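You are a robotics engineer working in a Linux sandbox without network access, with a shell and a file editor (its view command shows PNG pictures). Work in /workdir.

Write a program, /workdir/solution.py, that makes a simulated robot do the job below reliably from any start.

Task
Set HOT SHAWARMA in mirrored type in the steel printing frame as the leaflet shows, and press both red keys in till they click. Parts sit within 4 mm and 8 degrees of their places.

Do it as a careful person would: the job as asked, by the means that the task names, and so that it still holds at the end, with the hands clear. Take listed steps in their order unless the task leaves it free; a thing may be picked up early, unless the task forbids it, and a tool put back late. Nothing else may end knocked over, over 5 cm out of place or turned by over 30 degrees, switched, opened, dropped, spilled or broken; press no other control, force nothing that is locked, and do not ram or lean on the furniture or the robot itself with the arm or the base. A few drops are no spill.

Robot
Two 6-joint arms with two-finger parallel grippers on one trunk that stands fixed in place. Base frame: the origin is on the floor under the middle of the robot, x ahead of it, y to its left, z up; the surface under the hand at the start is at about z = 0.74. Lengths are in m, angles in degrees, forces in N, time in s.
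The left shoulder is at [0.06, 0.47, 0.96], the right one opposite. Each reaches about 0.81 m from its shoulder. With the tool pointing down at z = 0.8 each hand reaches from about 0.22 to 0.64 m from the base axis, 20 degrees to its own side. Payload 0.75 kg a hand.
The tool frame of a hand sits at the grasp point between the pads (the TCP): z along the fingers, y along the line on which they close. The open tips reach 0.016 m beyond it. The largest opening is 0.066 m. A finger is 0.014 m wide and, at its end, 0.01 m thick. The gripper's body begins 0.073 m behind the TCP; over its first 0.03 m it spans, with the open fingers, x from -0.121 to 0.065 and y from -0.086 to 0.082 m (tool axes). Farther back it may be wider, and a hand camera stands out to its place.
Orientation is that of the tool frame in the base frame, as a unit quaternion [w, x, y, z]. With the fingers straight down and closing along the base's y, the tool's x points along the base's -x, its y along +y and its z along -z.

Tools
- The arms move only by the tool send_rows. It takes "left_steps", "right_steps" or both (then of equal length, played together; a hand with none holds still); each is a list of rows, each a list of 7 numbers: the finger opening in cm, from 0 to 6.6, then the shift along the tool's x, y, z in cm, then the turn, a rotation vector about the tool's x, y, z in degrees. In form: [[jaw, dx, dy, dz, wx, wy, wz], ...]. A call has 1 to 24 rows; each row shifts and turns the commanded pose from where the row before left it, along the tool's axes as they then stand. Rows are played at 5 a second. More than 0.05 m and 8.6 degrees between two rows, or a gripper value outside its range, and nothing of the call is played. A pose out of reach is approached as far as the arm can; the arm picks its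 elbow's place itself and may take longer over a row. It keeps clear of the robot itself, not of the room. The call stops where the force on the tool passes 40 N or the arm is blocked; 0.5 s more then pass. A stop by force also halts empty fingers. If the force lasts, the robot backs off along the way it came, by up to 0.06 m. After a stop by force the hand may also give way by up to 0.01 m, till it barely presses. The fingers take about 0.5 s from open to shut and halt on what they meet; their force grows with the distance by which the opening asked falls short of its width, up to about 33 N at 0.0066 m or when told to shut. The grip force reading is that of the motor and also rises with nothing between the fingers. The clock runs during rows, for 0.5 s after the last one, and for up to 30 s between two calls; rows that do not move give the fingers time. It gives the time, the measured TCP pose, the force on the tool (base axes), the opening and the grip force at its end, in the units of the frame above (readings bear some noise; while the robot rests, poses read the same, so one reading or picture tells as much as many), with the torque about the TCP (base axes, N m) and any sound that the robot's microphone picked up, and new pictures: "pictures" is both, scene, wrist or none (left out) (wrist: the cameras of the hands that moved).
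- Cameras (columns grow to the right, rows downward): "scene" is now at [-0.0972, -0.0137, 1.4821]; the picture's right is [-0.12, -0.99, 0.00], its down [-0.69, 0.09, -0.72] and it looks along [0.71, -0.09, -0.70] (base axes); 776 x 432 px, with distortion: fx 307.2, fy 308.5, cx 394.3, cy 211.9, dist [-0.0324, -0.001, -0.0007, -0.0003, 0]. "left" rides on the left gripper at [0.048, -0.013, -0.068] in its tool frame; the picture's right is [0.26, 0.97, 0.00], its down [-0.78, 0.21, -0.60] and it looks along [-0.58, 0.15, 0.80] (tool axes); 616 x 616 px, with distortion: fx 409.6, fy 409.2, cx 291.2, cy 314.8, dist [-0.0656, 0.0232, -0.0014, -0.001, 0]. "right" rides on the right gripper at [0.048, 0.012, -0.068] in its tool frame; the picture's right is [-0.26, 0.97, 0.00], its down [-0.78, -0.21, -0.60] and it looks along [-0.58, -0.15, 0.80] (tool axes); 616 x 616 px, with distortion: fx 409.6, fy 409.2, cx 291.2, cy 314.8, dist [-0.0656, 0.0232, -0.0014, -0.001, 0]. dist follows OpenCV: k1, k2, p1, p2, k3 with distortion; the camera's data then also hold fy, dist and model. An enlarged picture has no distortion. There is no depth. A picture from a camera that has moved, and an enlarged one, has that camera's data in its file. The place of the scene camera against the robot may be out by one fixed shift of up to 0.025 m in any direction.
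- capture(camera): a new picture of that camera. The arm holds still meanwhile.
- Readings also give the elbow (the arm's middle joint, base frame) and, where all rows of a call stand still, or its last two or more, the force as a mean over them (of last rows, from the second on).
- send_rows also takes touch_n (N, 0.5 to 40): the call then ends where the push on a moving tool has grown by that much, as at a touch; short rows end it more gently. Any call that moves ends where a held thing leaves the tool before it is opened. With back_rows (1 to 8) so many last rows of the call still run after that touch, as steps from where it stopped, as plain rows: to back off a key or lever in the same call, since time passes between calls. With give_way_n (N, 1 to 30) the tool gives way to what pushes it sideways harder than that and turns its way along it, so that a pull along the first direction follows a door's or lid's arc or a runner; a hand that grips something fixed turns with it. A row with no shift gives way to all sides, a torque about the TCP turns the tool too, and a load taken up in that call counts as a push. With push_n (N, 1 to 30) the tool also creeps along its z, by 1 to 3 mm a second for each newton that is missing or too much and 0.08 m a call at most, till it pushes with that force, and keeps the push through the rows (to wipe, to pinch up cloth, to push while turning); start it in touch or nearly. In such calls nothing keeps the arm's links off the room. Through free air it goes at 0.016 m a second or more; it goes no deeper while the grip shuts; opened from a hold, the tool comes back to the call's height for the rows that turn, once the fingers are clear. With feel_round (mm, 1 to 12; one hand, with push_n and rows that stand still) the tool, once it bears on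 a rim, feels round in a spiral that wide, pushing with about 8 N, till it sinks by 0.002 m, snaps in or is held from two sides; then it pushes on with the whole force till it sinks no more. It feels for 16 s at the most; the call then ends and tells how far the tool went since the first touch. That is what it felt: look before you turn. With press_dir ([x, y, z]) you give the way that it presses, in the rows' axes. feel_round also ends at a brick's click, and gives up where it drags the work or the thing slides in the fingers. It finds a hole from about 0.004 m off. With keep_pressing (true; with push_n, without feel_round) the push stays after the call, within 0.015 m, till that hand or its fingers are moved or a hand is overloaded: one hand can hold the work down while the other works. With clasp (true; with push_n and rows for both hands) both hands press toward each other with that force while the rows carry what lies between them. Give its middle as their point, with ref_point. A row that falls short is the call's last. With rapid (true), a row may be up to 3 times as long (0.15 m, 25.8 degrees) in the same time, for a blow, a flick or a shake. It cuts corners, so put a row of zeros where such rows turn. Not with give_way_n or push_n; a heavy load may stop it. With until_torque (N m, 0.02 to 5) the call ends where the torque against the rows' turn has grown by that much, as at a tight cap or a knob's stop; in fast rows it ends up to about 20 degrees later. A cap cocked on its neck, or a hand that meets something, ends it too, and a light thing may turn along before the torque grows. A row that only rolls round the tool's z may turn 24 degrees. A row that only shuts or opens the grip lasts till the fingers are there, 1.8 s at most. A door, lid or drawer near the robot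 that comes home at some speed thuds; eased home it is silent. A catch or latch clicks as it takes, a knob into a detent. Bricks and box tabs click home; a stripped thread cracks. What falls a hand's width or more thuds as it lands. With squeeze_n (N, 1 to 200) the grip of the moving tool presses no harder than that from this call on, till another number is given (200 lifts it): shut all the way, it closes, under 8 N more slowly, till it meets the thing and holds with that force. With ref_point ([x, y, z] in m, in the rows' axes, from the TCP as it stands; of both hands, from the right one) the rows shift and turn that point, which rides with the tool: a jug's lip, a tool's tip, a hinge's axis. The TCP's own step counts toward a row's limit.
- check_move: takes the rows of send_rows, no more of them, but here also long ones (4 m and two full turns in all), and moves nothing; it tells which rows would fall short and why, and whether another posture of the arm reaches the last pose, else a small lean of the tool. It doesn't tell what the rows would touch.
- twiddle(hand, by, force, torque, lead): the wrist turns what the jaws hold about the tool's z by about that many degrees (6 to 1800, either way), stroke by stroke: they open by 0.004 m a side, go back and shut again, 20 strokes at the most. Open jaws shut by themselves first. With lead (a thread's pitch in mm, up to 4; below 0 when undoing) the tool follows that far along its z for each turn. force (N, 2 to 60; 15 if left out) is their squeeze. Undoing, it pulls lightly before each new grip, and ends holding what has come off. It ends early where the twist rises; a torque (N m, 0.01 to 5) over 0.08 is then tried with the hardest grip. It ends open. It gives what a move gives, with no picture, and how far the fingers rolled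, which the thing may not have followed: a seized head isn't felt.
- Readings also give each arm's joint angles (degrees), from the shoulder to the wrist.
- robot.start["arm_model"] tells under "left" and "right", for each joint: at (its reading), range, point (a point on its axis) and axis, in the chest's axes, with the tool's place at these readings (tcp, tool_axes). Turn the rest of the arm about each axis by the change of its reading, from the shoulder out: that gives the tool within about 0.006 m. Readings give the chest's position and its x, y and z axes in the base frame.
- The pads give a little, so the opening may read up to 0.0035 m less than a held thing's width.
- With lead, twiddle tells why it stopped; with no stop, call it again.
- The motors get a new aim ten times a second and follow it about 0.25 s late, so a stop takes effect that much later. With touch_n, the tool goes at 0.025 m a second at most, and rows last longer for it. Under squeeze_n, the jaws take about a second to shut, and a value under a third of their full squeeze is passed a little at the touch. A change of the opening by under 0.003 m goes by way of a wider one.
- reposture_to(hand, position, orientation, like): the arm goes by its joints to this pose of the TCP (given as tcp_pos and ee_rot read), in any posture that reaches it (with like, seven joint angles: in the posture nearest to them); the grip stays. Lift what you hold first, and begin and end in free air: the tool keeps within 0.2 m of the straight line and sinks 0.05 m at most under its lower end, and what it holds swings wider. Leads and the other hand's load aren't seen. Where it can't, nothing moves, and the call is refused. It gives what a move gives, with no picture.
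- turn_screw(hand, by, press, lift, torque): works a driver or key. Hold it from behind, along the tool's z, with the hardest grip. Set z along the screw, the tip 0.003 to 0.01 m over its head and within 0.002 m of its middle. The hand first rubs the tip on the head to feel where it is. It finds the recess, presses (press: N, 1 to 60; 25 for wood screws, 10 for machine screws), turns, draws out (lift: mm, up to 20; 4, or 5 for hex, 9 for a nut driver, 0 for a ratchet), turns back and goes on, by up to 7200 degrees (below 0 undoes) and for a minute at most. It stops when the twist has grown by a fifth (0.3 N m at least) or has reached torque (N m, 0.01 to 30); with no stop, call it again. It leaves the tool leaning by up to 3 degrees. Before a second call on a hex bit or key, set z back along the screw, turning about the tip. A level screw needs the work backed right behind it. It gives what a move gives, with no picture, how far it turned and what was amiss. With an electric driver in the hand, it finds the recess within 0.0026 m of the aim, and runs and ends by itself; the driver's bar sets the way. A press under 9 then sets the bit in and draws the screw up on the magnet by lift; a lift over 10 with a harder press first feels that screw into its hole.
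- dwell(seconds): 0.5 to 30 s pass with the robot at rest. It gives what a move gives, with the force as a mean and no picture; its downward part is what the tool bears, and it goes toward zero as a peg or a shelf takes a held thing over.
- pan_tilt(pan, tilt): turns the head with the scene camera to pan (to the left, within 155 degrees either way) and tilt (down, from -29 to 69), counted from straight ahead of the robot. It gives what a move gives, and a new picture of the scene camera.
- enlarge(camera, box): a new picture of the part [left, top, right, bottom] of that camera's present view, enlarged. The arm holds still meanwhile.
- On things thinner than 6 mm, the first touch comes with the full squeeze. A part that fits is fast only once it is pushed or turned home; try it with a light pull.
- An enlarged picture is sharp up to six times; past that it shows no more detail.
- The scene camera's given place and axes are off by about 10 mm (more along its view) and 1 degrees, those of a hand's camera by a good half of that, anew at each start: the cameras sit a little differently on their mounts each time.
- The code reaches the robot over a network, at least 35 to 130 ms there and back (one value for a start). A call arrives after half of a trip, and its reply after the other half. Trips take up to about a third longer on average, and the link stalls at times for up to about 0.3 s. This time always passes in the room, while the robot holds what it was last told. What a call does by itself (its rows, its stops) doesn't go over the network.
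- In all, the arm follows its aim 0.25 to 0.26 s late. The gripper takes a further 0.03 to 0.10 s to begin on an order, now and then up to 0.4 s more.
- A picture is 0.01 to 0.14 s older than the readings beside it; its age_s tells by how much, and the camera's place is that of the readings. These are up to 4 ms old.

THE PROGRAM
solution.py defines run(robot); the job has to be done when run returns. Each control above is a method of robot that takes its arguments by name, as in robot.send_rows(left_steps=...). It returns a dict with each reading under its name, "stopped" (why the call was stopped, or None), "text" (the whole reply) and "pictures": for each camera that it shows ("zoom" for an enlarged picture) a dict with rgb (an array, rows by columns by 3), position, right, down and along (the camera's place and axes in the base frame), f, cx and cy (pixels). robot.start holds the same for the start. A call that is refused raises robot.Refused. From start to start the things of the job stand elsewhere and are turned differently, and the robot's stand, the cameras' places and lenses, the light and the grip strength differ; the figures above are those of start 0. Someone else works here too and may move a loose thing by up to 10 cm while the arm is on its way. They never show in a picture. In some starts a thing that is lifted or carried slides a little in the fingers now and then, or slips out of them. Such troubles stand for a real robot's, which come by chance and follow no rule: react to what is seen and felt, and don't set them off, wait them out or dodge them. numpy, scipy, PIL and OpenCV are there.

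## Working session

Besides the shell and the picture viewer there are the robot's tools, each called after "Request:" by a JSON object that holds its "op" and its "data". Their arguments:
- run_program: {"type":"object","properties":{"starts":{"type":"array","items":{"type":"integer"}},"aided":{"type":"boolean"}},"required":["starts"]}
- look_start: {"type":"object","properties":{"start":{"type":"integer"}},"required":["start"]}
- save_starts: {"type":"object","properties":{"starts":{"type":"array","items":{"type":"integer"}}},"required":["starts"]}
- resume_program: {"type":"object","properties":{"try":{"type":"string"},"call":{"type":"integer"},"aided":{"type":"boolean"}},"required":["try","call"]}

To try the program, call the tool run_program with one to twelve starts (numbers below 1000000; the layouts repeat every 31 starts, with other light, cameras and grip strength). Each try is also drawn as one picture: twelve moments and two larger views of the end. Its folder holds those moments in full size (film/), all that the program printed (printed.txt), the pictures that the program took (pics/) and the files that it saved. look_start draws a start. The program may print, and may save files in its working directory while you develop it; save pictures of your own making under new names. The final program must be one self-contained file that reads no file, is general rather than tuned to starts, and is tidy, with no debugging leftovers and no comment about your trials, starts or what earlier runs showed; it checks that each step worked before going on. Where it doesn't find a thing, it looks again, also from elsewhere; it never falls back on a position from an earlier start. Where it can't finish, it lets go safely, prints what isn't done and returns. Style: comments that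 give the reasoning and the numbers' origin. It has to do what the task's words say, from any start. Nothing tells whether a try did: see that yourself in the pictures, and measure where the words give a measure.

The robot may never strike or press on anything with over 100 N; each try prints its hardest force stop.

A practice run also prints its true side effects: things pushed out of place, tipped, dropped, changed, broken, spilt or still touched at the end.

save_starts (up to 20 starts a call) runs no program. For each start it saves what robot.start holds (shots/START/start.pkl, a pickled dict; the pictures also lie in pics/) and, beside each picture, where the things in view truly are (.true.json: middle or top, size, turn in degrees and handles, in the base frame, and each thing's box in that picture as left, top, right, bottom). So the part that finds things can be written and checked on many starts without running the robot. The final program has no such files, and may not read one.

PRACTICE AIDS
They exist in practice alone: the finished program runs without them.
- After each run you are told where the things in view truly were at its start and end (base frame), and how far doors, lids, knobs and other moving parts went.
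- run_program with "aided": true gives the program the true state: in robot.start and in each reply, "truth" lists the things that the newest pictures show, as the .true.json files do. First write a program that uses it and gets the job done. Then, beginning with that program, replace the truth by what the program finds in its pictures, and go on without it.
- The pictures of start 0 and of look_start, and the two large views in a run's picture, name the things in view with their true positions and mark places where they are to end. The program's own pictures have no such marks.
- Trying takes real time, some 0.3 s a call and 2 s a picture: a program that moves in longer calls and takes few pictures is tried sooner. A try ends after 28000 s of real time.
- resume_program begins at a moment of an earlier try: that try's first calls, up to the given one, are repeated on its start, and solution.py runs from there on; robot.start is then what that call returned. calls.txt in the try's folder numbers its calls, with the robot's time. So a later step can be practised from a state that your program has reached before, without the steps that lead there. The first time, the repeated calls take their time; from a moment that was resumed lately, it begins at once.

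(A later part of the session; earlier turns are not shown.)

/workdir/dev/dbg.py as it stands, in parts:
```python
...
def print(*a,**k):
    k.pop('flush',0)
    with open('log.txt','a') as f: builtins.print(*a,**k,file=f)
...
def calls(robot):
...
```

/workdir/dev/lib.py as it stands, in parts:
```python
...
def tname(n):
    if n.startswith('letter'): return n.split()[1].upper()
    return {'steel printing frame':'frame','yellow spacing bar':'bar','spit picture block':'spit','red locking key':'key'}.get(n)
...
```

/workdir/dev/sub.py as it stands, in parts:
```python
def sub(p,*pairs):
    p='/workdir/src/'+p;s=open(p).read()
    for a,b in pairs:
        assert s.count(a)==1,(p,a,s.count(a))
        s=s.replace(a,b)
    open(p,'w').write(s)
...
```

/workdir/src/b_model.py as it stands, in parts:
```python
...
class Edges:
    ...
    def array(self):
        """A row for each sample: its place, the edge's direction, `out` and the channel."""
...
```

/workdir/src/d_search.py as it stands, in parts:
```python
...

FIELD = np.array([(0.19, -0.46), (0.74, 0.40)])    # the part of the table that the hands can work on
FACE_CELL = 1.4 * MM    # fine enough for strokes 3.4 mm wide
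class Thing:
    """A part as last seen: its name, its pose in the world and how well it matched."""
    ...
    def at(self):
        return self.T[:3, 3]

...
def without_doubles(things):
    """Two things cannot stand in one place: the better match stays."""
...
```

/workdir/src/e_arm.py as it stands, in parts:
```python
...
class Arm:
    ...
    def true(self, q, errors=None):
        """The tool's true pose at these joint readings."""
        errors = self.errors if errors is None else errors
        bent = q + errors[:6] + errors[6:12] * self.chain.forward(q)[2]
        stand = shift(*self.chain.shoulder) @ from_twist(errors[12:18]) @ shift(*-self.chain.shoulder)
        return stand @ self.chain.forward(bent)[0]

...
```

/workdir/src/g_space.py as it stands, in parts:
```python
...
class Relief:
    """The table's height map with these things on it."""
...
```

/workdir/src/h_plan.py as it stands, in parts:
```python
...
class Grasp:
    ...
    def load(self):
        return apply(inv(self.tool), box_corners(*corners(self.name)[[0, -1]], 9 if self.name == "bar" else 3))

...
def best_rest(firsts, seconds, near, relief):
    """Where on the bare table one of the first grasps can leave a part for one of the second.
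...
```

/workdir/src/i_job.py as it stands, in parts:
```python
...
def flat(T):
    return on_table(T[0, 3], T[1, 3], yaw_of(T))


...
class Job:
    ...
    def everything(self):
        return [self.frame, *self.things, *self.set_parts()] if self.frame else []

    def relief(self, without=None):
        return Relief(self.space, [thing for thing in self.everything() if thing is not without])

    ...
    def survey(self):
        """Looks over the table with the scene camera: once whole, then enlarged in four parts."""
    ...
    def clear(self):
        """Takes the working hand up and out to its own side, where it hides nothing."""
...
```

```bash
cd /workdir && sed -n 1,300p src/i_job.py
```

```text
# ----------------------------------------------------------------------------
# The job
# ----------------------------------------------------------------------------

def flat(T):
    return on_table(T[0, 3], T[1, 3], yaw_of(T))


def covering(view, things):
    """The pixels that the fingers and these things hide."""
    hidden = view.hidden.copy()
    for thing in things:
        seen = apply(inv(view.T) @ thing.T, corners(thing.name, 1 * MM))
        if seen[:, 2].min() > 0.01:
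            view.cover(hidden, seen)
    return hidden


class Job:
    def __init__(self, robot):
        self.robot = robot
        self.arms = [Arm(robot, side) for side in ("right", "left")]
        self.head, self.calibrated = Head(robot), False
        self.places, self.things, self.frame, self.space = leaflet(), [], None, Space()
        self.busy = None    # the arm that is out over the table
        self.held = None    # its grasp, while it holds a part
        self.checked = True    # nothing has happened to the forme since it was last seen to be right
        self.tried = []    # where picks have failed, and with which kind of grasp
        self.doubted = []    # things that may not be as the scene camera shows them
        self.spares = []    # the letters that are not needed, where they stood at first
        self.slipped = False    # a part has fallen out of the fingers
        self.faults = []    # what was seen to be wrong in a line that is locked already

    # ---- knowing what is where

    def set_parts(self, frame=None):
        frame = self.frame.T if frame is None else frame
        return [Thing(place.name, frame @ place.part) for place in self.places if place.part is not None]

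    def everything(self):
        return [self.frame, *self.things, *self.set_parts()] if self.frame else []

    def relief(self, without=None):
        return Relief(self.space, [thing for thing in self.everything() if thing is not without])

    def is_loose(self, thing):
        """Tells a part that stands on the table from one that has fallen, is in the frame or is drawn on a leaflet."""
        barred = self.space.tall | self.space.footprint(self.frame, -3 * MM)
        return (thing.T[2, 2] > np.cos(12 * DEG) and thing.at[2] < TABLE + 7 * MM
                and not barred[self.space.footprint(thing, 0)].any())

    def missing(self):
        """The parts that are still needed and are not known to stand on the table."""
        needed = collections.Counter(place.name for place in self.places if place.part is None)
        return list(needed - collections.Counter(thing.name for thing in self.things))

    def astray(self):
        """The places of spare letters that a falling part has knocked away:
        by 3 cm or 20 degrees, of the 5 and 30 allowed."""
        def kept(home, thing):
            off = twist_of(inv(home.T) @ thing.T)
            turned = wrap(off[5], np.pi if home.name in SAME_BOTH_WAYS else 2 * np.pi)
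            return thing.name == home.name and np.linalg.norm(thing.at - home.at) < 0.03 and abs(turned) < 20 * DEG
        return [home for home in self.spares if self.slipped and not any(kept(home, thing) for thing in self.things)]

    def nearest_arm(self, at):
        return min(self.arms, key=lambda arm: np.linalg.norm(at - arm.chain.shoulder))

    def survey(self):
        """Looks over the table with the scene camera: once whole, then enlarged in four parts."""
        self.clear()
        slack = spread([0, 0, 3], [0.5, 0.5, 0])
        views = [self.head.look(*FIELD)]
        self.space.note_leaflets(views[0])
        frames = (find_frame(view, *FIELD) for view in itertools.chain(views, self.sweep()))
        frame = next(filter(None, frames), None)
        if not frame:
            raise Trouble("the frame is not to be seen")
        self.frame = frame
        self.clear()
        self.frame_pose(self.head.look(self.frame.at[:2] - 0.13, self.frame.at[:2] + 0.13))
        found = find_plain(views[0], "bar", *FIELD, slack)
        (x0, y0), (x1, y1) = FIELD
        for xs, ys in itertools.product(((x0, 0.46), (0.40, x1)), ((y0, 0.03), (-0.07, y1))):
            views.append(self.head.look(*zip(xs, ys)))
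            found += find_type(views[-1], *FIELD, slack) + find_plain(views[-1], "key", *FIELD, slack)
        found = [Thing(thing.name, flat(thing.T)) for thing in without_doubles(found)]
        self.things = [thing for thing in found if self.is_loose(thing)
                       and not any(thing.name == other.name and overlap(thing, other) for other in self.doubted)]
        for view in views:
            self.space.carve(view, self.everything())
        log("survey", self.frame.at / MM, "".join(sorted(t.name[0] for t in self.things)))
        return views

    def peer(self, arm, at, twist=0, tilt=0, height=0.11):
        """A picture of a spot by a hand's camera, from as near as reach and leaflets allow. The hand
        is turned outwards against the arm by `twist` degrees, and leans away from it by `tilt`."""
        shoulder, relief = arm.chain.shoulder, self.relief()
        bearing = np.arctan2(at[1] - shoulder[1], at[0] - shoulder[0])
        out, heading = np.array([np.cos(bearing), np.sin(bearing), 0]), bearing + twist * DEG * np.sign(shoulder[1])
        T = hand_pose((at[0] - 0.03 * np.cos(heading), at[1] - 0.03 * np.sin(heading), TABLE + height),
                      heading, np.cross(out, UP) * tilt * DEG)
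        for _ in range(30):
            if arm.chain.margins(T)[0] < 7.5 * DEG or relief.leeway(apply(T, hand_points(WIDEST)[1])) < 0.035:
                T = shift(*-0.01 * out) @ T
        arm.opening = WIDEST
        self.travel(arm, T)
        return arm.look()

    def sweep(self):
        """Pictures by the hands' cameras that together cover the table from above."""
        for arm in self.arms:
            for x, y in ((0.3, 0.05), (0.45, 0.05), (0.58, 0.1), (0.48, 0.24), (0.32, 0.24)):
                yield self.peer(arm, (x, y * np.sign(arm.chain.shoulder[1])), tilt=10, height=0.17)

    def seek(self, name):
        """A part that the survey does not show: its colour is looked for, first by the scene camera and
        then from the hands, and a spot where it shows is looked at from all round."""
        clutter, known, relief = Relief(self.space, []), self.everything(), self.relief()
        self.clear()
        for view in itertools.chain([self.head.look(*FIELD)], self.sweep()):
            for spot in Clue(name, view, Grid(*FIELD, 3 * MM), known, clutter).spots():
                half = np.linalg.norm(SIZE[name]) / 2 + (60 if name == "bar" else 22) * MM
                grid = Grid(spot - half, spot + half, (2.5 if name == "bar" else 1.7) * MM)
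                self.clear()
                views = [self.head.look(spot[:2] - half - 0.02, spot[:2] + half + 0.02)]
                views += [self.peer(self.nearest_arm(spot), spot, twist) for twist in (-110, 0, 110)]
                T = locate(name, spot, [Clue(name, view, grid, known, clutter) for view in views], relief)
                log("stray", views, T is not None and Thing(name, T), name, spot, known, self.space)
                if T is not None:
                    return Thing(name, way_up(name, T, views))
            # What stands among clutter is known only by its face or outline.
            for thing in find_parts(view, spread([0, 0, 3], [0.5, 0.5, 0])) if view.owner is not self.head else ():
                if thing.name == name and self.is_loose(thing) and not any(overlap(thing, other) for other in known):
                    return thing
        raise Trouble(f"no {name} is to be seen")

    def calibrate(self):
        """Each hand looks at the blocks in postures as unlike each other as those of the work."""
        for self.busy in self.arms:
            self.clear()
        views = self.survey()
        blocks = np.array([thing.at for thing in self.things if thing.name in TYPE])
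        if len(blocks) < 6:
            raise Trouble("too few blocks are to be seen")
        for view in views:
            view.sightings = sight(view, self.things, 4 * MM)
        adjust(views)
        for arm in self.arms:
            side = np.sign(arm.chain.shoulder[1])
            near = blocks[np.argsort(np.linalg.norm(blocks - arm.chain.shoulder, axis=1))[:11]]
            middle = near.mean(0)
            far, own, across = (near[np.argmax(near[:, :2] @ way)] for way in ((1, 0), (0, side), (0, -side)))
            for posture in ((middle, 0, 0), (middle, 70, 15), (far, -30, 25), (own, -110, 0), (own, 20, 0),
                            (middle, 130, 0), (across, 20, 30), (middle, -140, 5)):
                add_hand_view(views, self.peer(arm, *posture), self.things)
        # What was measured with the scene camera's errors still unknown is measured again.
        self.clear()
        self.space = Space()
        self.survey()
        for view in views:
            self.space.carve(view, self.everything())
        self.spares = [Thing(t.name, t.T) for t in self.things if all(place.name != t.name for place in self.places)]
        self.calibrated = True

    # ---- moving about

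    def travel(self, arm, goal):
        if self.busy is not arm:
            self.clear()
        self.busy = arm
        arm.go(*route(arm, goal, self.relief(), [self.held.load()] if self.held else []))

    def clear(self):
        """Takes the working hand up and out to its own side, where it hides nothing."""
        arm = self.busy
        if arm:
            arm.go(shift(z=max(0, TABLE + 0.14 - arm.tool[2, 3])) @ arm.tool)
            arm.opening = 0 if self.held else WIDEST
            self.travel(arm, hand_pose((0.3, 0.52 * np.sign(arm.chain.shoulder[1]), 1.02), 0))
            self.busy = None

    def settle(self, arm, goal, within):
        """Repeats a move in free air till the fingertips are near enough."""
        for _ in range(3):
            if np.linalg.norm(arm.miss(goal)) > within:
                arm.go(goal)

    # ---- handling

    def pick(self, thing, grasp):
        arm = grasp.arm
        arm.opening = grasp.opening
        self.tried.append((thing.middle, grasp.kind))
        self.travel(arm, shift(z=0.025) @ thing.T @ grasp.tool @ shift(z=-0.015))
        view = arm.look()
        loose = self.is_loose(thing)
        doubt = spread([3, 3, 0], [0, 0, 3]) if loose else spread(1.5, 3)
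        T, fit = fit_near(view, model(thing.name), around(thing.T, 4 * MM) if loose else [thing.T], doubt)
        log("pick", view, thing.name, T, fit, thing.T)
        if loose and (not fit.good(0.55) or thing.name == "key" and way_up("key", T, [view])[2, 2] < 0):
            self.doubted.append(thing)
            raise Trouble(f"the {thing.name} does not stand as it seemed to")
        # Wedged among others, a stray part shows few edges, but it has just been looked at from all round.
        goal = (T if fit.good(0.4) else thing.T) @ grasp.tool
        arm.go(shift(z=0.02) @ goal, pace=0.015)
        self.settle(arm, shift(z=0.02) @ goal, 2.5 * MM)
        arm.go(goal, pace=0.008)
        log("down", arm.miss(goal) / MM) if arm.miss(goal)[2] > 3 * MM else 0
        if arm.miss(goal)[2] < 7 * MM:    # any higher, and a finger has landed on something
            self.settle(arm, goal, 1.5 * MM)
        if np.linalg.norm(arm.miss(goal)[:2]) > 3 * MM or not -4.5 * MM < arm.miss(goal)[2] < 3 * MM:
            log("miss", arm.miss(goal) / MM, arm.force, arm.q / DEG)
            raise Trouble(f"the fingers do not get down beside the {thing.name}")
        arm.grip(0)
        log("grip", (arm.width - grasp.width) / MM) if grasp.roll or abs(arm.width - grasp.width + 1 * MM) > 1 * MM else 0
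        # The pads give by about 1 mm; a rolled hand holds the part by two opposite edges.
        if not -3.5 * MM < arm.width - grasp.width < 1.5 * MM + 15 * MM * abs(grasp.roll):
            self.doubted.append(thing)
            raise Trouble(f"the fingers did not close squarely on the {thing.name}")
        self.things.remove(thing)
        self.tried.pop()
        self.held, grasp.tool = grasp, grasp.squared
        arm.go(shift(z=0.035) @ arm.tool, pace=0.015)

    def look_holding(self):
        """A picture, and how the part sits in the fingers: the pads fix it sideways, but it may slide or swing."""
        grasp, arm = self.held, self.held.arm
        view, carry = arm.look(), adjoint(grasp.tool)
        doubt = carry @ spread([2.5, 0.5, 2.5], [1 + abs(grasp.roll) / DEG / 2, 3, 1]) @ carry.T
        fits = []
        rolls = (0, grasp.roll / 2, -grasp.roll / 2) if grasp.roll else (0,)
        for slid, swung, rolled in itertools.product((0, 2, -2, 4, -4, 6, -6, 9), (0, 5, -5), rolls):
            # Slides along the line of sight hardly show, so the guesses lie across it.
            moved = shift(0.85 * slid * MM, 0, 0.5 * slid * MM) @ shift(*TIP) @ spin(rolled, swung * DEG) @ shift(*-TIP)
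            fits.append(fit_part(view, grasp.name, inv(arm.mount()) @ moved @ inv(grasp.tool), doubt, 8))
            if fits[-1].good(0.8):
                break
        fit = max(fits, key=lambda fit: fit.share)
        log("held", view, grasp.name, view.T @ fit.T, fit, view.T @ inv(arm.mount()) @ inv(grasp.tool))
        if fit.good():
            grasp.tool = inv(arm.mount() @ fit.T)
        view.hidden = covering(view, [Thing(grasp.name, view.T @ inv(grasp.tool @ arm.mount()))])
        return view

    def release(self):
        arm = self.held.arm
        arm.go(arm.tool)
        arm.grip(self.held.width + 7 * MM)
        self.held = None
        arm.go(shift(z=0.03) @ arm.tool, pace=0.01)

    def set_down(self, T):
        grasp, arm = self.held, self.held.arm
        self.travel(arm, shift(z=0.035) @ T @ grasp.tool)
        self.look_holding()
        arm.go(shift(z=8 * MM) @ T @ grasp.tool, pace=0.015)
        arm.go(shift(z=-1 * MM) @ T @ grasp.tool, pace=0.004, touching=True)
        high = arm.miss(T @ grasp.tool)[2]
        if high > 10 * MM:
            raise Trouble(f"the {grasp.name} does not get down to the table")
        self.things.append(Thing(grasp.name, flat(arm.tool @ inv(grasp.tool))))
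        self.release()
        if high > 4 * MM:
            raise Trouble(f"the {grasp.name} did not come down flat")

    def frame_pose(self, view):
        """The frame as this picture shows it, or None if it shows too little of it."""
        parts = [(place.name, place.part) for place in self.places if place.part is not None]
        edges = functools.partial(forme_edges, parts)
        T = fit_near(view, edges, around(self.frame.T, 4 * MM), spread([2.5, 2.5, 0], [0, 0, 1]), 0.55)[0]
        T, fit = fit_near(view, edges, [T], spread([1, 1, 0], [0, 0, 0.3]))
        log("frame", view, edges, T, fit, self.frame.T)
        if fit.good(0.4):
            self.frame.T = flat(T)
            return T

    def hover(self, arm, hand):
        """Brings the tool to a pose in the frame's axes, and gives the frame as seen from there,
        or, where the load hides it, from a little higher and nearer its middle."""
        for away in (0, 0.5):
            self.travel(arm, self.frame.T @ shift(-away * hand[0, 3], -away * hand[1, 3], away * 0.03) @ hand)
            frame = self.frame_pose(self.look_holding() if self.held else arm.look())
            if frame is not None:
                if away:
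                    self.travel(arm, frame @ hand)
                return frame
        raise Trouble("the frame is not where it was")

    def work_in(self, entry, frame):
        """Goes through the steps of an entry, and tells whether the part is in its slot."""
        arm, origin = entry.grasp.arm, np.zeros(5)
        free, *steps = entry.steps()
        # Lined up first: landing on the edge of the block before, the part would pull that over.
        self.settle(arm, shift(z=13 * MM) @ entry.tool(frame, *free), 2.5 * MM)
        arm.go(entry.tool(frame, *free), pace=0.008)
        self.settle(arm, entry.tool(frame, *free), 1.8 * MM)
        log("+", entry.where(frame))
```

```bash
cd /workdir && sed -n 300,600p src/i_job.py; cat dev/dbg.py dev/x8.py dev/rl.py dev/sub.py
```

```text
        log("+", entry.where(frame))
        for step in steps:
            feels, aim = np.array(step[:2]) == 3, origin + step
            # Friction holds the soft arm back: where it falls short it gets one more push.
            for _ in range(2):
                arm.go(entry.tool(frame, *aim), pace=0.003, touching=True)
                at = entry.where(frame)
                log("+", at)
                short = np.r_[feels & (at[:2] < -1.2), at[2] > max(step[2] + 2, 8)]
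                if not short.any():
                    break
                aim[:3] += short * (3, 3, -3)
            origin[:2] += feels * at[:2]
            if at[2] > max(step[2] + 3, 9):
                break
        log("steps", entry.overhang() / MM)
        # With one end on the rim, the bar's middle is still 6 mm up.
        seated = at[2] <= (4.5 if entry.place.name == "bar" else 9)
        if not seated:
            # Off the walls first, or it would drag its neighbour up.
            eased = shift(z=1 * MM) @ entry.tool(frame, *(at - (1, 1, 0)), *step[3:])
            arm.go(eased, shift(z=0.02) @ arm.tool, pace=0.005)
        return seated

    def insert(self, entry):
        place, arm, clicks = entry.place, self.held.arm, self.held.arm.clicks
        for _ in range(5):
            frame = self.hover(arm, shift(z=13 * MM) @ entry.tool(np.eye(4), *entry.steps()[0]))
            if entry.last_height() > 8 or entry.overhang() > 0.5 * MM:
                raise Trouble(f"the {place.name} has slid too far in the fingers")
            if self.work_in(entry, frame):
                break
        else:
            raise Trouble(f"the {place.name} does not go into its place")
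        along = entry.end * entry.where(frame)[0] * MM
        self.release()
        place.part = shift(along) @ shift(*place.T[:3, 3]) @ entry.facing
        if place.name == "key":
            place.locked = arm.clicks > clicks
        else:
            view = arm.look()
            seen = self.frame_pose(view)
            # A block that does not close up tells of one before it that has fallen over.
            self.checked = self.sits(place, view, frame if seen is None else seen) and abs(place.gap()) < 3 * MM
        # The whole forme is looked over before each key goes in, and before they are pressed.
        self.checked &= all(place.part is None for place in self.places[-3:])

    def sits(self, place, view, frame):
        """Whether the picture shows the part down in its place; notes where along the line it is."""
        starts = [frame @ shift(x * MM) @ place.part for x in (0, -2, 2, -5)]
        T, fit = fit_near(view, model(place.name, face=True), starts, spread([2, 0.5, 1.5], 1.5))
        off = twist_of(inv(place.part) @ inv(frame) @ T)
        log("placed", view, model(place.name, True), T, fit, frame @ shift(*place.T[:3, 3]) @ pose(place.part[:3, :3]))
        if fit.good(0.5) and place.name != "bar":
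            place.part = place.part @ shift(off[0])
        return fit.good(0.5) and abs(off[2]) < 2.5 * MM

    def press(self, place):
        """Presses a key with the closed fingertips, which keep 4.5 mm off the type, as that is 3 mm higher."""
        relief, options = self.relief(), []
        for arm, quarter, tilt in itertools.product(self.arms, range(4), range(0, 21, 5)):
            half, height = (PAD_HALF, PAD_THICK)[quarter % 2], SIZE["key"][2] + PAD_HALF * np.sin(tilt * DEG) / 2
            top = place.T @ shift(2.5 * MM - half, 0, height)
            hand = top @ spin(z=quarter * np.pi / 2) @ hand_pose((0, 0, 0), 0, (0, -tilt * DEG, 0)) @ shift(*-TIP)
            cost = (tilt / 10) ** 2 + 0.3 * (arm is not self.busy) + 0.5 * (quarter % 2)
            cost += strain(arm, self.frame.T @ hand) + crowding(relief, self.frame.T @ hand)
            options.append((cost + 3 * place.failed.count((arm, quarter)), arm, quarter, hand))
        _, arm, quarter, hand = min(options, key=lambda o: o[0])
        place.failed.append((arm, quarter))
        arm.opening = 25 * MM
        T, clicks = self.hover(arm, shift(z=0.04) @ hand) @ hand, arm.clicks
        arm.opening = 0
        arm.go(shift(z=7 * MM) @ T, pace=0.008)
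        self.settle(arm, shift(z=7 * MM) @ T, 1.2 * MM)
        # The arm yields by about 1 mm for each newton, and a key clicks at 3 to 10 N.
        for depth in (-1, 2, 5, 9, 14):
            arm.go(shift(z=-depth * MM) @ T, pace=0.003, touching=True)
            log("press", arm.side, quarter, depth, arm.miss(T) / MM, arm.force, arm.clicks)
            if arm.clicks > clicks or arm.force[2] > 20:
                break
        high = arm.miss(T)[2]
        arm.go(shift(z=0.03) @ T, pace=0.01)
        place.locked = arm.clicks > clicks
        self.checked = not all(key.locked for key in self.places[-2:])    # the finished forme gets a last look
        if not place.locked:
            if high > 5 * MM:    # it has not gone down into its slot, and has to be set again
                place.part = None
            raise Trouble("a key does not click")

    def stroke(self, thing, arm, ends):
        """Draws the closed fingertips over a part, aimed 3 to 5 mm below its top, which makes as many newtons."""
        arm.opening = 25 * MM
        self.travel(arm, shift(z=0.035) @ thing.T @ ends[0])
        view = arm.look()
        T, fit = fit_near(view, model(thing.name), [thing.T], spread(1.5, 3))
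        log("stroke", view, thing.name, T, fit, thing.T)
        first, last = (T if fit.good(0.4) else thing.T) @ ends
        arm.opening, self.tried = 0, []
        arm.go(shift(z=7 * MM) @ first, pace=0.008)
        self.settle(arm, shift(z=7 * MM) @ first, 1.2 * MM)
        arm.go(shift(z=-3 * MM) @ first, shift(z=-5 * MM) @ last, pace=0.003, touching=True)
        log("stroked", arm.miss(last) / MM)
        arm.go(shift(z=0.03) @ arm.tool, pace=0.01)
        self.recover()

    def nudge(self, thing):
        """Drags a part that no grasp can take a little way."""
        ways = yaw_of(self.frame.T) + np.arange(0, 360, 45) * DEG
        cost, arm, ends = best_stroke(self.arms, thing, ways, self.relief(thing))
        log("nudge", thing.name, cost)
        if cost == np.inf:
            raise Trouble(f"no hand can get at the {thing.name}")
        self.stroke(thing, arm, ends)

    # ---- deciding

    def fetch(self, name):
        """Finds a missing part, and takes it one step towards standing upright on the table."""
        thing = self.seek(name)
        self.things.append(thing)
        if self.is_loose(thing):
            thing.T = flat(thing.T)
            return
        relief = self.relief(thing)
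        # No grasp can roll the bar off its side, but it tips over under a finger like a domino.
        if name == "bar" and abs(thing.T[2, 1]) > np.cos(12 * DEG) and thing.middle[2] < TABLE + 11 * MM:
            ways = yaw_of(thing.T) + np.array([-90, 90]) * DEG
            cost, arm, ends = best_stroke(self.arms, thing, ways, relief, tipping=True)
            log("topple", cost)
            if cost < 12:
                return self.stroke(thing, arm, ends)
        grasps = Grasp.righting(self.arms, thing)
        firsts = picks(grasps, thing, relief, self.tried)
        cost, grasp, T = best_rest(firsts, dict.fromkeys(firsts, 0), MIDDLE, relief)
        log("fetch", name, cost, grasp and (grasp.kind, grasp.tilt / DEG, T[:3, 3] / MM, T[:3, 2]))
        if not grasp or cost - grasp.cost > 40:
            return self.nudge(thing)
        # If there is no room here for the grasps that would right it, it is taken to where there is.
        better = {other: other.cost for other in grasps if other.lie[2, 2] > grasp.lie[2, 2] + 0.5}
        for other in better:
            other.lie = grasp.lie
        roomy = best_rest({grasp: 0}, better, MIDDLE, relief)[2]
        log("roomy", len(better), roomy is not None and (roomy[:3, 3] / MM, roomy[:3, 2]))
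        self.pick(thing, grasp)
        self.set_down(T if roomy is None else roomy)
        self.recover()

    def advance(self, name, goals):
        """One move of a part: straight to its goal, or to a spot where it can be gripped better.
        For each grasp, `goals` holds a cost and either an entry into the frame or a pose on the table."""
        things, options = [thing for thing in self.things if thing.name == name], []
        for thing in things:
            options += [(cost + goals[g][0] + 0.3 * (g.arm is not self.busy), thing, g, goals[g][1])
                        for g, cost in picks(goals, thing, self.relief(thing), self.tried).items()]
        for thing in things if min([o[0] for o in options], default=np.inf) > 9 else ():
            relief = self.relief(thing)
            firsts = picks(Grasp.any_way(self.arms, name), thing, relief, self.tried)
            cost, grasp, T = best_rest(firsts, {g: more + g.cost for g, (more, _) in goals.items()}, thing.at, relief)
            options.append((cost + 8, thing, grasp, T))
        cost, thing, grasp, goal = min(options, key=lambda o: o[0])
        if cost > 60:
            return self.nudge(thing)
        log("plan", name, cost, str(grasp.kind[:2]), float(grasp.kind[2]), grasp.kind[3], grasp.tilt / DEG, grasp.roll / DEG, goal.cost if isinstance(goal, Entry) else goal[:2, 3] / MM)
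        self.pick(thing, grasp)
        if isinstance(goal, Entry):
            self.insert(goal)
        else:
            self.set_down(goal)

    def fill(self, place):
        relief = self.relief()
        grasps = Grasp.for_frame(self.arms, place.name)
        self.advance(place.name, {grasp: best_entry(grasp, place, self.frame.T, relief) for grasp in grasps})

    def put_back(self, home):
        """A spare letter goes back to where it stood, or, for easier reach, 2 cm nearer the middle."""
        thing = next((thing for thing in self.things if thing.name == home.name), None)
        if not thing:
            return self.fetch(home.name)
        relief, inwards = self.relief(thing), (MIDDLE - home.at) / np.linalg.norm(MIDDLE - home.at)
        spots = [T for T in (home.T, shift(*0.02 * inwards) @ home.T)
                 if relief.headroom(apply(T, corners(home.name)) + MM * UP, 5 * MM).min() > 0]
        if not spots:
            raise Trouble(f"the spare {home.name} has no room where it stood")
        goals = {g: min(((strain(g.arm, T @ g.squared) + crowding(relief, T @ g.squared, g.opening), T) for T in spots),
                        key=lambda o: o[0]) for g in Grasp.any_way(self.arms, home.name) if not g.roll}
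        self.advance(home.name, goals)
        self.recover()

    def let_go(self):
        """Frees the working hand, wherever it was stopped; a part that is still held is set down."""
        arm = self.busy
        if self.held and arm.width < self.held.width - 4 * MM:
            self.held, self.slipped = None, True
        if self.held:
            T = best_rest({self.held: 0}, {self.held: 0}, self.frame.at, self.relief())[2]
            if T is None:
                raise Trouble(f"there is no room to set the {self.held.name} down")
            self.doubted.append(Thing(self.held.name, T))
            self.set_down(T)
        elif arm and arm.tool[2, 3] < TABLE + 0.07:
            arm.grip(min(max(arm.width + 7 * MM, arm.opening), WIDEST))
            arm.go(shift(z=0.03) @ arm.tool)
            log("after trouble", arm.look())

    def recover(self):
        self.checked = False
        self.let_go()
        self.survey()

    def amiss(self):
        """Looks the forme over with the scene camera, and from a hand at each part that seems wrong there."""
        def wrong(places, view):
            frame = self.frame_pose(view)
            return [place for place in places if not self.sits(place, view, self.frame.T if frame is None else frame)]

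        self.clear()
        filled = [place for place in self.places if place.part is not None and place.name != "key"]
        for place in wrong(filled[1:] or filled, self.head.look(self.frame.at[:2] - 0.11, self.frame.at[:2] + 0.11)):
            at = (self.frame.T @ place.T)[:3, 3]
            yield from wrong([place], self.peer(self.nearest_arm(at), at, height=0.09))

    def inspect(self):
        """A line with a fault in it is taken out from its end, a part at a time; a locked one is left alone."""
        self.faults = []
        for place in self.amiss():
            if not any(other.locked for other in place.line):
                last = [place, *(other for other in place.line if other.part is not None)][-1]
                log("vacate", place.name, last.name)
                last.part = None
                return self.fetch(last.name)
            self.faults.append(f"seating the {place.name}")
        self.checked = True

    def undone(self):
        return ([f"setting the {place.name}" for place in self.places if place.part is None]
                + ["pressing a key" for key in self.places[-2:] if not key.locked]
                + [f"putting the spare {home.name} back" for home in self.astray()])

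    def next_step(self):
        empty = [place for place in self.places if place.part is None]
        loose = [key for key in self.places[-2:] if not key.locked]
        if not self.calibrated:
            self.calibrate()
        elif self.missing():
            self.fetch(self.missing()[0])
        elif not self.checked:
            self.inspect()
        elif empty:
            self.fill(empty[0])
        elif loose:
            self.press(loose[0])
        else:
            self.put_back(self.astray()[0])

    def attempt(self, step):
        """Whether a step worked out. A picture that is too poor to compute with is a trouble like any other."""
        try:
            step()
            return True
        except (Trouble, self.robot.Refused, ValueError, cv2.error) as trouble:
            print("Trouble:", trouble)
            log("TROUBLE", self.busy and self.busy.tool[:3, 3] / MM)
            return False

    def work(self):
        """Goes on till the job is done, or 40 steps in a row have brought it no further."""
        least, idle, well = len(self.undone()), 0, True
        while (self.undone() or not self.checked) and idle < 40:
            well = self.attempt(self.next_step if well else self.recover)
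            left = len(self.undone())
            least, idle = min(least, left), 0 if left < least else idle + 1

    def finish(self):
        """Empty hands, out of the way."""
        for _ in range(3):
            if self.attempt(self.let_go) and self.attempt(self.clear):
                break


def run(robot):
    job = Job(robot)
    job.work()
    job.finish()
    left = job.undone() + job.faults
    print("Not done: " + ", ".join(left) if left else "The forme is set and both keys have clicked.")


import pickle,time,re
np.set_printoptions(suppress=True,linewidth=200,precision=1)
U=np.r_[[MM]*3,[DEG]*3]
PICS=[0];TRACE=[]
def _draw(im,view,name,T,col):
    E=(model(name) if isinstance(name,str) else name)(inv(T)[:3,3]);Q=apply(T,E[:,:3]);u=view.project(Q[Q[:,2]>.015]);u=u[view.inside(u)]
    for x in u: im[int(round(x[1])),int(round(x[0]))]=col
import builtins,io
def print(*a,**k):
    k.pop('flush',0)
    with open('log.txt','a') as f: builtins.print(*a,**k,file=f)
def log(tag,*a):
    out=[]
    if tag=='+': TRACE.append(a[0]);return
    if tag=='steps': a=(*TRACE,*a);TRACE.clear()
    if tag=='stray':
        PICS[0]+=1;ims=[]
        pickle.dump((a[2],a[3],[(t.name,t.T) for t in a[4]],np.packbits(a[5].solid),[(cv2.imencode('.png',v.rgb)[1],v.T,v.f,v.centre,v.dist,np.packbits(v.hidden)) for v in a[0]]),open('s%03d.pkl'%PICS[0],'wb'))
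        for v in a[0]:
            im=v.rgb.copy()
            if a[1]: _draw(im,v,a[1].name,inv(v.T)@a[1].T,(0,255,255))
            ims.append(cv2.copyMakeBorder(im,0,776-im.shape[0],0,776-im.shape[1],0)[:616])
        cv2.imwrite('s%03d.jpg'%PICS[0],np.hstack([ims[0]]+[i[:,:616] for i in ims[1:]])[...,::-1],[1,92]);print('stray #%d'%PICS[0],bool(a[1]));return
    if a and isinstance(a[0],View):
        v=a[0]
        if not hasattr(v,'n'): PICS[0]+=1;v.n=PICS[0];v.im=v.rgb.copy()
        out.append('#%d'%v.n)
        if len(a)>=5:
            name,T,fit,T0=a[1:5];_draw(v.im,v,name,inv(v.T)@T,(0,255,255));name=name if isinstance(name,str) else name.__closure__[1].cell_contents if hasattr(name,'__closure__') else 'f';pickle.dump((tag,name,T,T0,fit.share,v.T,v.given,np.packbits(v.hidden),v.n),open('fits.pkl','ab'))
            out+=[name,'%.2f/%d'%(fit.share,fit.count),twist_of(inv(T0)@T)/U];a=a[5:]
        else: a=a[1:]
        cv2.imwrite('v%03d.jpg'%v.n,v.im[...,::-1],[1,92])
    for x in a:
        if isinstance(x,dict):
            m=[l for l in x['text'].split('\n') if re.search('sound|heard|click|thud|short',l,re.I)]
            if m: out.append(m)
        elif x is not None: out.append('%.1f'%x if isinstance(x,float) else x)
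    if tag or out: print(tag,*out,flush=True)
def calls(robot):
    class W:
        n=0
        def __getattr__(s,k):
            x=getattr(robot,k)
            if k in('start','Refused'): return x
            def f(**kw):
                W.n+=1;return x(**kw)
            return f
    return W()
def save(job,name):
    r=job.robot
    for o in (job,job.head,*job.arms): o.robot=None
    w=job.head.whole;job.head.whole=None
    def enc(o): return o
    d=dict(arms=[(a.errors,a.seat,a.lead,a.q,a.opening,a.width,a.chain.__dict__) for a in job.arms],head=job.head.errors,things=[(t.name,t.T) for t in job.things],frame=job.frame.T,solid=np.packbits(job.space.solid),tall=np.packbits(job.space.tall),parts=[p.part for p in job.places],busy=job.busy and job.busy.side,whole=dict(rgb=w.rgb[:,:,:]*0+100,f=w.f[0],fy=w.f[1],cx=w.centre[0],cy=w.centre[1],dist=w.dist,right=w.given[:3,0],down=w.given[:3,1],along=w.given[:3,2],position=w.given[:3,3]))
    import zlib
    open(name+'.st','wb').write(zlib.compress(pickle.dumps(d)))
    job.head.whole=w
    for o in (job,job.head,*job.arms): o.robot=r
    print('saved',name,'call',type(r).n)
def restore(robot,blob):
    import zlib,base64
    d=pickle.loads(zlib.decompress(base64.b64decode(blob)))
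    job=Job.__new__(Job);job.robot=robot;job.arms=[]
    for side,(e,seat,lead,q,o,w,ch) in zip(('right','left'),d['arms']):
        a=Arm.__new__(Arm);a.robot,a.side,a.errors,a.seat,a.lead,a.q,a.opening,a.width=robot,side,e,seat,lead,q,o,w
        a.clicks=0;a.chain=Chain.__new__(Chain);a.chain.__dict__.update(dict(lengths=np.array([.3062,.3]),lowest=8.78*DEG));a.chain.__dict__.update(ch);job.arms.append(a)
    job.head=Head.__new__(Head);job.head.robot=robot;job.head.errors=d['head'];job.head.whole=View(d['whole'])
    job.places=leaflet()
    for p,x in zip(job.places,d['parts']): p.part=x
    job.things=[Thing(*t) for t in d['things']];job.frame=Thing('frame',d['frame']);job.space=Space()
    for k in('solid','tall'):
        x=getattr(job.space,k);x[:]=np.unpackbits(d[k])[:x.size].reshape(x.shape)
    job.calibrated=job.checked=True;job.spares=[];job.slipped=False;job.tried=[];job.doubted=[];job.faults=[];job.held=None;job.busy=next((a for a in job.arms if a.side==d['busy']),None)
    return job

def tname(n):
    if n.startswith('letter'): return n.split()[1].upper()
    return {'steel printing frame':'frame','yellow spacing bar':'bar','spit picture block':'spit','red locking key':'key'}.get(n)
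def judge(robot):
    r=robot.capture(camera='scene');t=r.get('truth')
    if not t: return
    t=t['things'] if isinstance(t,dict) else t
    P=[(tname(x['name']),shift(*x['centre'])@spin(z=x['yaw']*DEG)) for x in t]
    F=next(T for n,T in P if n=='frame')@shift(z=-.009);out=[]
    for p in leaflet():
        c=[inv(p.T)@inv(F)@T for n,T in P if n==p.name]
        if not c: out.append(p.name+' unseen');continue
        T=min(c,key=lambda T:np.linalg.norm(T[:2,3]));d=T[:3,3]/MM-(0,0,{'bar':6,'key':10}.get(p.name,12));a=wrap(yaw_of(T),np.pi if p.name in SAME_BOTH_WAYS else 2*np.pi)/DEG
        if abs(d).max()>2 or abs(a)>3: out.append('%s %s %.0f'%(p.name,d.round(1),a))
    print('JUDGE',out)
def run(robot):
    robot=calls(robot);t=time.time()
    job=Job(robot);job.attempt(job.calibrate);save(job,'cal')
    job.work();job.finish();builtins.print('FAILED' if job.undone() else 'DONE',job.undone(),job.faults);save(job,'end')
    print('time',time.time()-t)
    judge(robot)
from lib import *
class Dummy: pass
def load011(s):
    V,TH,A,model=pickle.load(open(f'/workdir/runs/011_start{s}/log.pkl','rb'))
    things=[Thing(n,T) for n,T in TH]
    arms={}
    for side,(e,seat) in zip(('right','left'),A):
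        a=Arm.__new__(Arm);a.side=side;a.chain=Chain(model[side],shift(0,0,.96));a.errors=e.copy();a.seat=seat;arms[side]=a
    h=Head.__new__(Head);h.errors=np.zeros(6);arms['head']=h
    views=[]
    for o,rgb,T,given,f,c,dist,hid,q,S in V:
        v=View(dict(rgb=rgb,f=f[0],fy=f[1],cx=c[0],cy=c[1],dist=dist,right=given[:3,0],down=given[:3,1],along=given[:3,2],position=given[:3,3]))
        v.T=T;v.hidden=hid;v.q=q;v.owner=arms[o];v.sightings={}
        for k,(free,w,m,sh) in S.items():
            F=Dummy();F.free=F.T=free;F.weight=w;F.misfit=m;F.share=sh;v.sightings[None if k is None else things[k]]=F
        views.append(v)
    return views,things,arms
U=np.r_[[MM]*3,[DEG]*3]
import base64,os
from PIL import Image
exec(open('/workdir/dev/dbg.py').read().replace('precision=1','precision=2'));print=builtins.print
def state(path): return restore(None,base64.b64encode(open(path,'rb').read()))
def picture(path,job=None):
    d=json.load(open(path.replace('.png','.json')));d['rgb']=np.array(Image.open(path).convert('RGB'))
    v=View(d)
    if job:
        side=path.split('_')[-1][:-4]
        if side in('right','left'):
            a=job.arms[side=='left'];v.owner=a;T=v.given@inv(a.seat);v.q=a.chain.inverse(T);v.T=a.camera(v)
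        else: v.owner=job.head;v.T=job.head.camera(v)
    return v
def dots(im,view,name,seen,k=1,col=(0,255,255)):
    E=part_edges(name,inv(seen)[:3,3]);Q=apply(seen,E[:,:3]);u=view.project(Q[Q[:,2]>.015])
    for x in u[view.inside(u)]: cv2.circle(im,(int(round((x[0]+.5)*k-.5)),int(round((x[1]+.5)*k-.5))),1,col,-1)
    return im
def fits(run):
    out=[];f=open(f'/workdir/runs/{run}/fits.pkl','rb')
    while 1:
        try: out.append(pickle.load(f))
        except EOFError: return out
def logged(run):
    """Yields (tag,name,T,T0,share,view) for the logged fits of a run, with the original pictures."""
    J=[(f,json.load(open(f))) for f in sorted(glob.glob(f'/workdir/runs/{run}/pics/*.json')) if 'true' not in f]
    cache={}
    for tag,name,T,T0,share,vT,given,hid,n in fits(run):
        yield tag,name,T,T0,share,n,(lambda vT=vT,given=given,hid=hid,n=n:_view(run,J,vT,given,hid,n))
def _view(run,J,vT,given,hid,n):
    c=[f for f,d in J if np.abs(np.array(d['position'])-given[:3,3]).max()<1e-6 and np.abs(np.array(d['along'])-given[:3,2]).max()<1e-3]
    if len(c)>1:
        ref=cv2.imread(f'/workdir/runs/{run}/v{n:03d}.jpg').astype(int)
        c=[min(c,key=lambda f:(lambda im:np.abs(im-ref).mean() if im.shape==ref.shape else 999)(cv2.imread(f[:-4]+'png')))]
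    v=picture(c[0][:-4]+'png');v.T=vT;v.hidden=np.unpackbits(hid)[:v.hidden.size].reshape(v.hidden.shape);v.file=c[0]
    return v
def sub(p,*pairs):
    p='/workdir/src/'+p;s=open(p).read()
    for a,b in pairs:
        assert s.count(a)==1,(p,a,s.count(a))
        s=s.replace(a,b)
    open(p,'w').write(s)
def cut(p,a,b,new):
    p='/workdir/src/'+p;s=open(p).read();i=s.index(a);j=s.index(b,i) if b else len(s)
    open(p,'w').write(s[:i]+new+s[j:])
```

```bash
cd /workdir && ls runs | tail -20; ls runs/033_start17 runs/033_start17/pics | head -60; cat runs/033_start17/printed.txt | head -20; cat runs/033_start18/printed.txt; cat dev/lib.py dev/mont.py
```

```text
031_start94
031_start95
031_start96
031_start97
032_start100
032_start101
032_start102
032_start103
032_start104
032_start105
032_start98
032_start99
033_start16
033_start17
033_start18
033_start19
033_start20
033_start21
033_start22
033_start23
runs/033_start17:
calls.txt
film
film.png
pics
printed.txt
solution.py

runs/033_start17/pics:
000_left.json
000_left.png
000_right.json
000_right.png
000_scene.json
000_scene.png
001_scene.json
001_scene.png
007_zoom.json
007_zoom.png
008_zoom.json
008_zoom.png
009_zoom.json
009_zoom.png
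010_zoom.json
010_zoom.png
011_zoom.json
011_zoom.png
012_zoom.json
012_zoom.png
015_right.json
015_right.png
017_right.json
017_right.png
020_right.json
020_right.png
022_right.json
022_right.png
025_right.json
025_right.png
027_right.json
027_right.png
030_right.json
030_right.png
033_right.json
033_right.png
039_left.json
039_left.png
042_left.json
042_left.png
045_left.json
045_left.png
047_left.json
047_left.png
050_left.json
050_left.png
053_left.json
053_left.png
056_left.json
056_left.png
059_left.json
Trouble: the fingers did not close squarely on the A
Trouble: the fingers did not close squarely on the A
Trouble: the fingers did not close squarely on the A
Trouble: the fingers did not close squarely on the A
Trouble: the fingers did not close squarely on the A
Trouble: the fingers did not close squarely on the A
Trouble: the fingers did not close squarely on the A
Trouble: the fingers did not close squarely on the A
Trouble: the fingers did not close squarely on the A
Trouble: the fingers did not close squarely on the A
Trouble: the fingers did not close squarely on the A
Trouble: the fingers did not close squarely on the A
Trouble: the fingers did not close squarely on the A
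Trouble: the fingers did not close squarely on the A
Trouble: the fingers did not close squarely on the A
Trouble: the fingers did not close squarely on the A
Trouble: the fingers do not get down beside the A
Trouble: the fingers do not get down beside the A
Trouble: the fingers do not get down beside the A
Trouble: the fingers did not close squarely on the A
Trouble: the H does not get down to the table
Trouble: the H does not get down to the table
Trouble: stopped in row 5 (left hand): the force on the tool passed its limit at 40 N (the readings are from after the stop); the commanded pose is now the measured one
Trouble: the H does not get down to the table
Trouble: stopped in row 5 (left hand): the force on the tool passed its limit at 41 N (the readings are from after the stop); the commanded pose is now the measured one
Trouble: the H does not get down to the table
Trouble: the H does not get down to the table
Trouble: the H does not get down to the table
Trouble: the H does not get down to the table
Trouble: the H does not get down to the table
Trouble: the H does not get down to the table
Trouble: the H does not get down to the table
Trouble: the H did not come down flat
Trouble: stopped in row 10 (right hand): the force on the tool passed its limit at 40 N (the readings are from after the stop); the commanded pose is now the measured one
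Trouble: the fingers do not get down beside the O
Trouble: the fingers do not get down beside the key
Trouble: a key does not click
Trouble: a key does not click
Trouble: a key does not click
Trouble: a key does not click
Trouble: a key does not click
Trouble: a key does not click
Trouble: a key does not click
Trouble: a key does not click
Trouble: a key does not click
Trouble: a key does not click
Trouble: a key does not click
Trouble: a key does not click
Trouble: a key does not click
Trouble: a key does not click
Not done: pressing a key
import glob,pickle,json,sys
exec(''.join(open(f).read() for f in sorted(glob.glob('/workdir/src/*.py'))),globals())
np.set_printoptions(suppress=True,linewidth=200,precision=3)
from mont import mont
def tname(n):
    if n.startswith('letter'): return n.split()[1].upper()
    return {'steel printing frame':'frame','yellow spacing bar':'bar','spit picture block':'spit','red locking key':'key'}.get(n)
def tpose(t): return shift(t['centre'][0],t['centre'][1],TABLE)@spin(z=t['yaw']*DEG)
def truth(s):
    return [(tname(t['name']),tpose(t)) for t in json.load(open(f'/workdir/shots/{s%31}/pics/000_scene.true.json'))['things']]
def draw(im,view,name,T,col=(0,0,255),r=0):
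    E=part_edges(name,inv(T)[:3,3]);Q=apply(T,E[:,:3]);u=view.project(Q[Q[:,2]>.015])
    for x in u[view.inside(u)]: cv2.circle(im,(int(round(x[0])),int(round(x[1]))),r,col,-1)
    return im
import sys
from PIL import Image
def mont(files,cols,out='/tmp/a.png',scale=1.0):
    ims=[Image.open(f).convert('RGB') if isinstance(f,str) else Image.fromarray(f) for f in files]
    w=max(i.width for i in ims);h=max(i.height for i in ims)
    W=Image.new('RGB',(w*cols,h*((len(ims)+cols-1)//cols)))
    for i,m in enumerate(ims): W.paste(m,((i%cols)*w,(i//cols)*h))
    if scale!=1: W=W.resize((int(W.width*scale),int(W.height*scale)),Image.LANCZOS)
    W.save(out)
if __name__=='__main__':
    mont(sys.argv[2:],int(sys.argv[1]))
```

```bash
cd /workdir && cp -r src dev/src_033 && python3 dev/mont.py 2 runs/033_start17/pics/001_scene.png runs/033_start17/pics/007_zoom.png runs/033_start18/pics/001_scene.png runs/033_start18/pics/007_zoom.png
```

```text
(no output)
```

View /tmp/a.png

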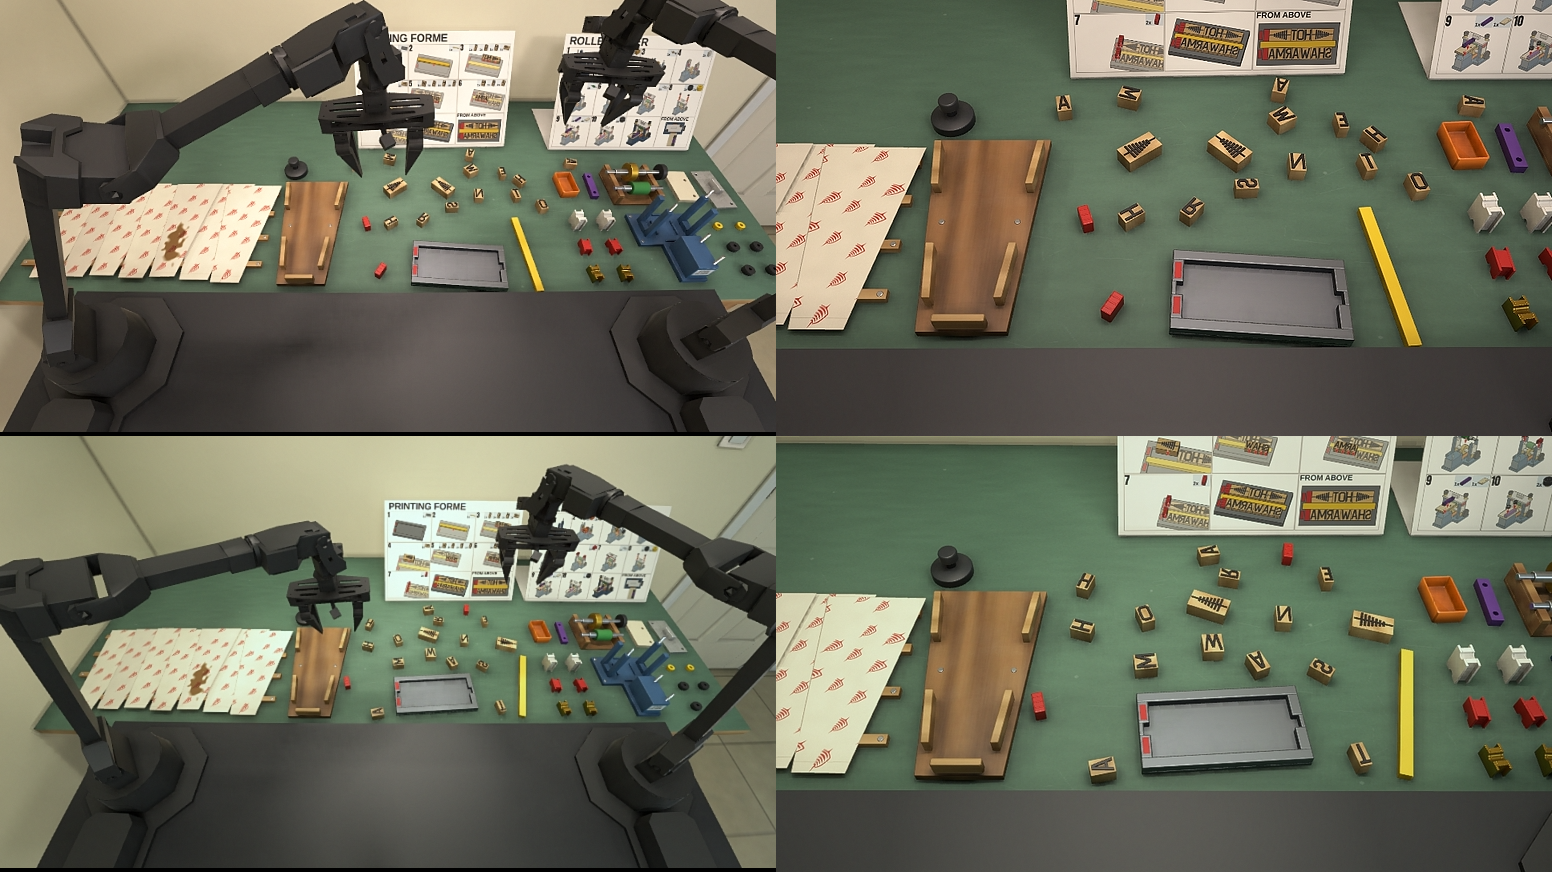

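```bash
cd /workdir && export PYTHONPATH=dev:$PYTHONPATH && ls shots && python3 - <<'E'
from lib import *
import os
for s in sorted(map(int,os.listdir('shots'))):
    t=json.load(open(f'/workdir/shots/{s}/pics/000_scene.true.json'))['things']
    P=np.array([x['centre'][:2] for x in t if tname(x['name'])])
    print(s,len(P),P.min(0),P.max(0))
print(sorted({x['name'] for x in t}))
E
cat runs/033_start17/calls.txt | head -5
```

```text
0
1
10
11
12
13
14
15
2
3
4
5
6
7
8
9
0 16 [ 0.249 -0.355] [0.592 0.122]
1 16 [ 0.283 -0.23 ] [0.632 0.175]
2 16 [ 0.261 -0.358] [0.593 0.108]
3 16 [ 0.243 -0.387] [0.641 0.139]
4 16 [ 0.302 -0.339] [0.625 0.154]
5 16 [ 0.243 -0.19 ] [0.584 0.311]
6 16 [ 0.253 -0.273] [0.607 0.278]
7 16 [ 0.279 -0.29 ] [0.601 0.174]
8 16 [ 0.273 -0.283] [0.578 0.207]
9 16 [ 0.253 -0.227] [0.584 0.252]
10 16 [ 0.345 -0.225] [0.668 0.231]
11 16 [ 0.285 -0.269] [0.612 0.204]
12 16 [ 0.232 -0.242] [0.628 0.273]
13 16 [ 0.271 -0.385] [0.614 0.134]
14 16 [ 0.247 -0.193] [0.617 0.282]
15 16 [ 0.257 -0.269] [0.601 0.192]
['letter a block', 'letter h block', 'letter m block', 'letter o block', 'letter r block', 'letter s block', 'letter t block', 'letter w block', 'red locking key', 'spit picture block', 'steel printing frame', 'yellow spacing bar']
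1 1.3 s pan_tilt
2 2.2 s send_rows
3 4.0 s send_rows
4 4.8 s send_rows
5 8.0 s send_rows
```

```bash
cd /workdir && export PYTHONPATH=dev:$PYTHONPATH && python3 - <<'E'
from sub import *
sub('d_search.py',("FIELD = np.array([(0.19, -0.46), (0.74, 0.40)])","FIELD = np.array([(0.19, -0.6), (0.74, 0.6)])"))
sub('i_job.py',
("once whole, then enlarged in four parts.","once whole, then enlarged in six overlapping parts."),
("itertools.product(((x0, 0.46), (0.40, x1)), ((y0, 0.03), (-0.07, y1))):","itertools.product(((x0, 0.46), (0.40, x1)), ((y0, -0.14), (-0.23, 0.23), (0.14, y1))):"),
("found = [Thing(thing.name, flat(thing.T)) for thing in without_doubles(found)]","found = [Thing(thing.name, flat(thing.T), thing.score) for thing in without_doubles(found)]"),
("((0.3, 0.05), (0.45, 0.05), (0.58, 0.1), (0.48, 0.24), (0.32, 0.24)):","((0.3, 0.05), (0.45, 0.05), (0.58, 0.1), (0.48, 0.24), (0.32, 0.24), (0.36, 0.42), (0.56, 0.42)):"),
("""        things, options = [thing for thing in self.things if thing.name == name], []
""","""        # If more are seen than the job has, the worst matches are other things that look alike.
        count = sum(place.name == name and place.part is None for place in self.places) or 1
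        things, options = sorted((t for t in self.things if t.name == name), key=lambda t: -t.score)[:count], []
"""),
("""            T = best_rest({self.held: 0}, {self.held: 0}, self.frame.at, self.relief())[2]
""","""            relief = Relief(self.space, self.everything() + self.doubted)    # not where it has failed before
            T = best_rest({self.held: 0}, {self.held: 0}, self.frame.at, relief)[2]
"""),
)
E
cat > dev/x18.py <<'E'
def run(robot):
    robot=calls(robot)
    job=Job(robot)
    for job.busy in job.arms: job.clear()
    job.survey()
    builtins.print(job.frame.at.round(2)*100,"".join(sorted(t.name[0] for t in job.things)),'%.2f'%min(t.score for t in job.things),[(t.name,round(t.score,2)) for t in job.things if t.name in('key','bar')])
E
dev/mk.sh dev/x18.py
```

```text
(no output)
```

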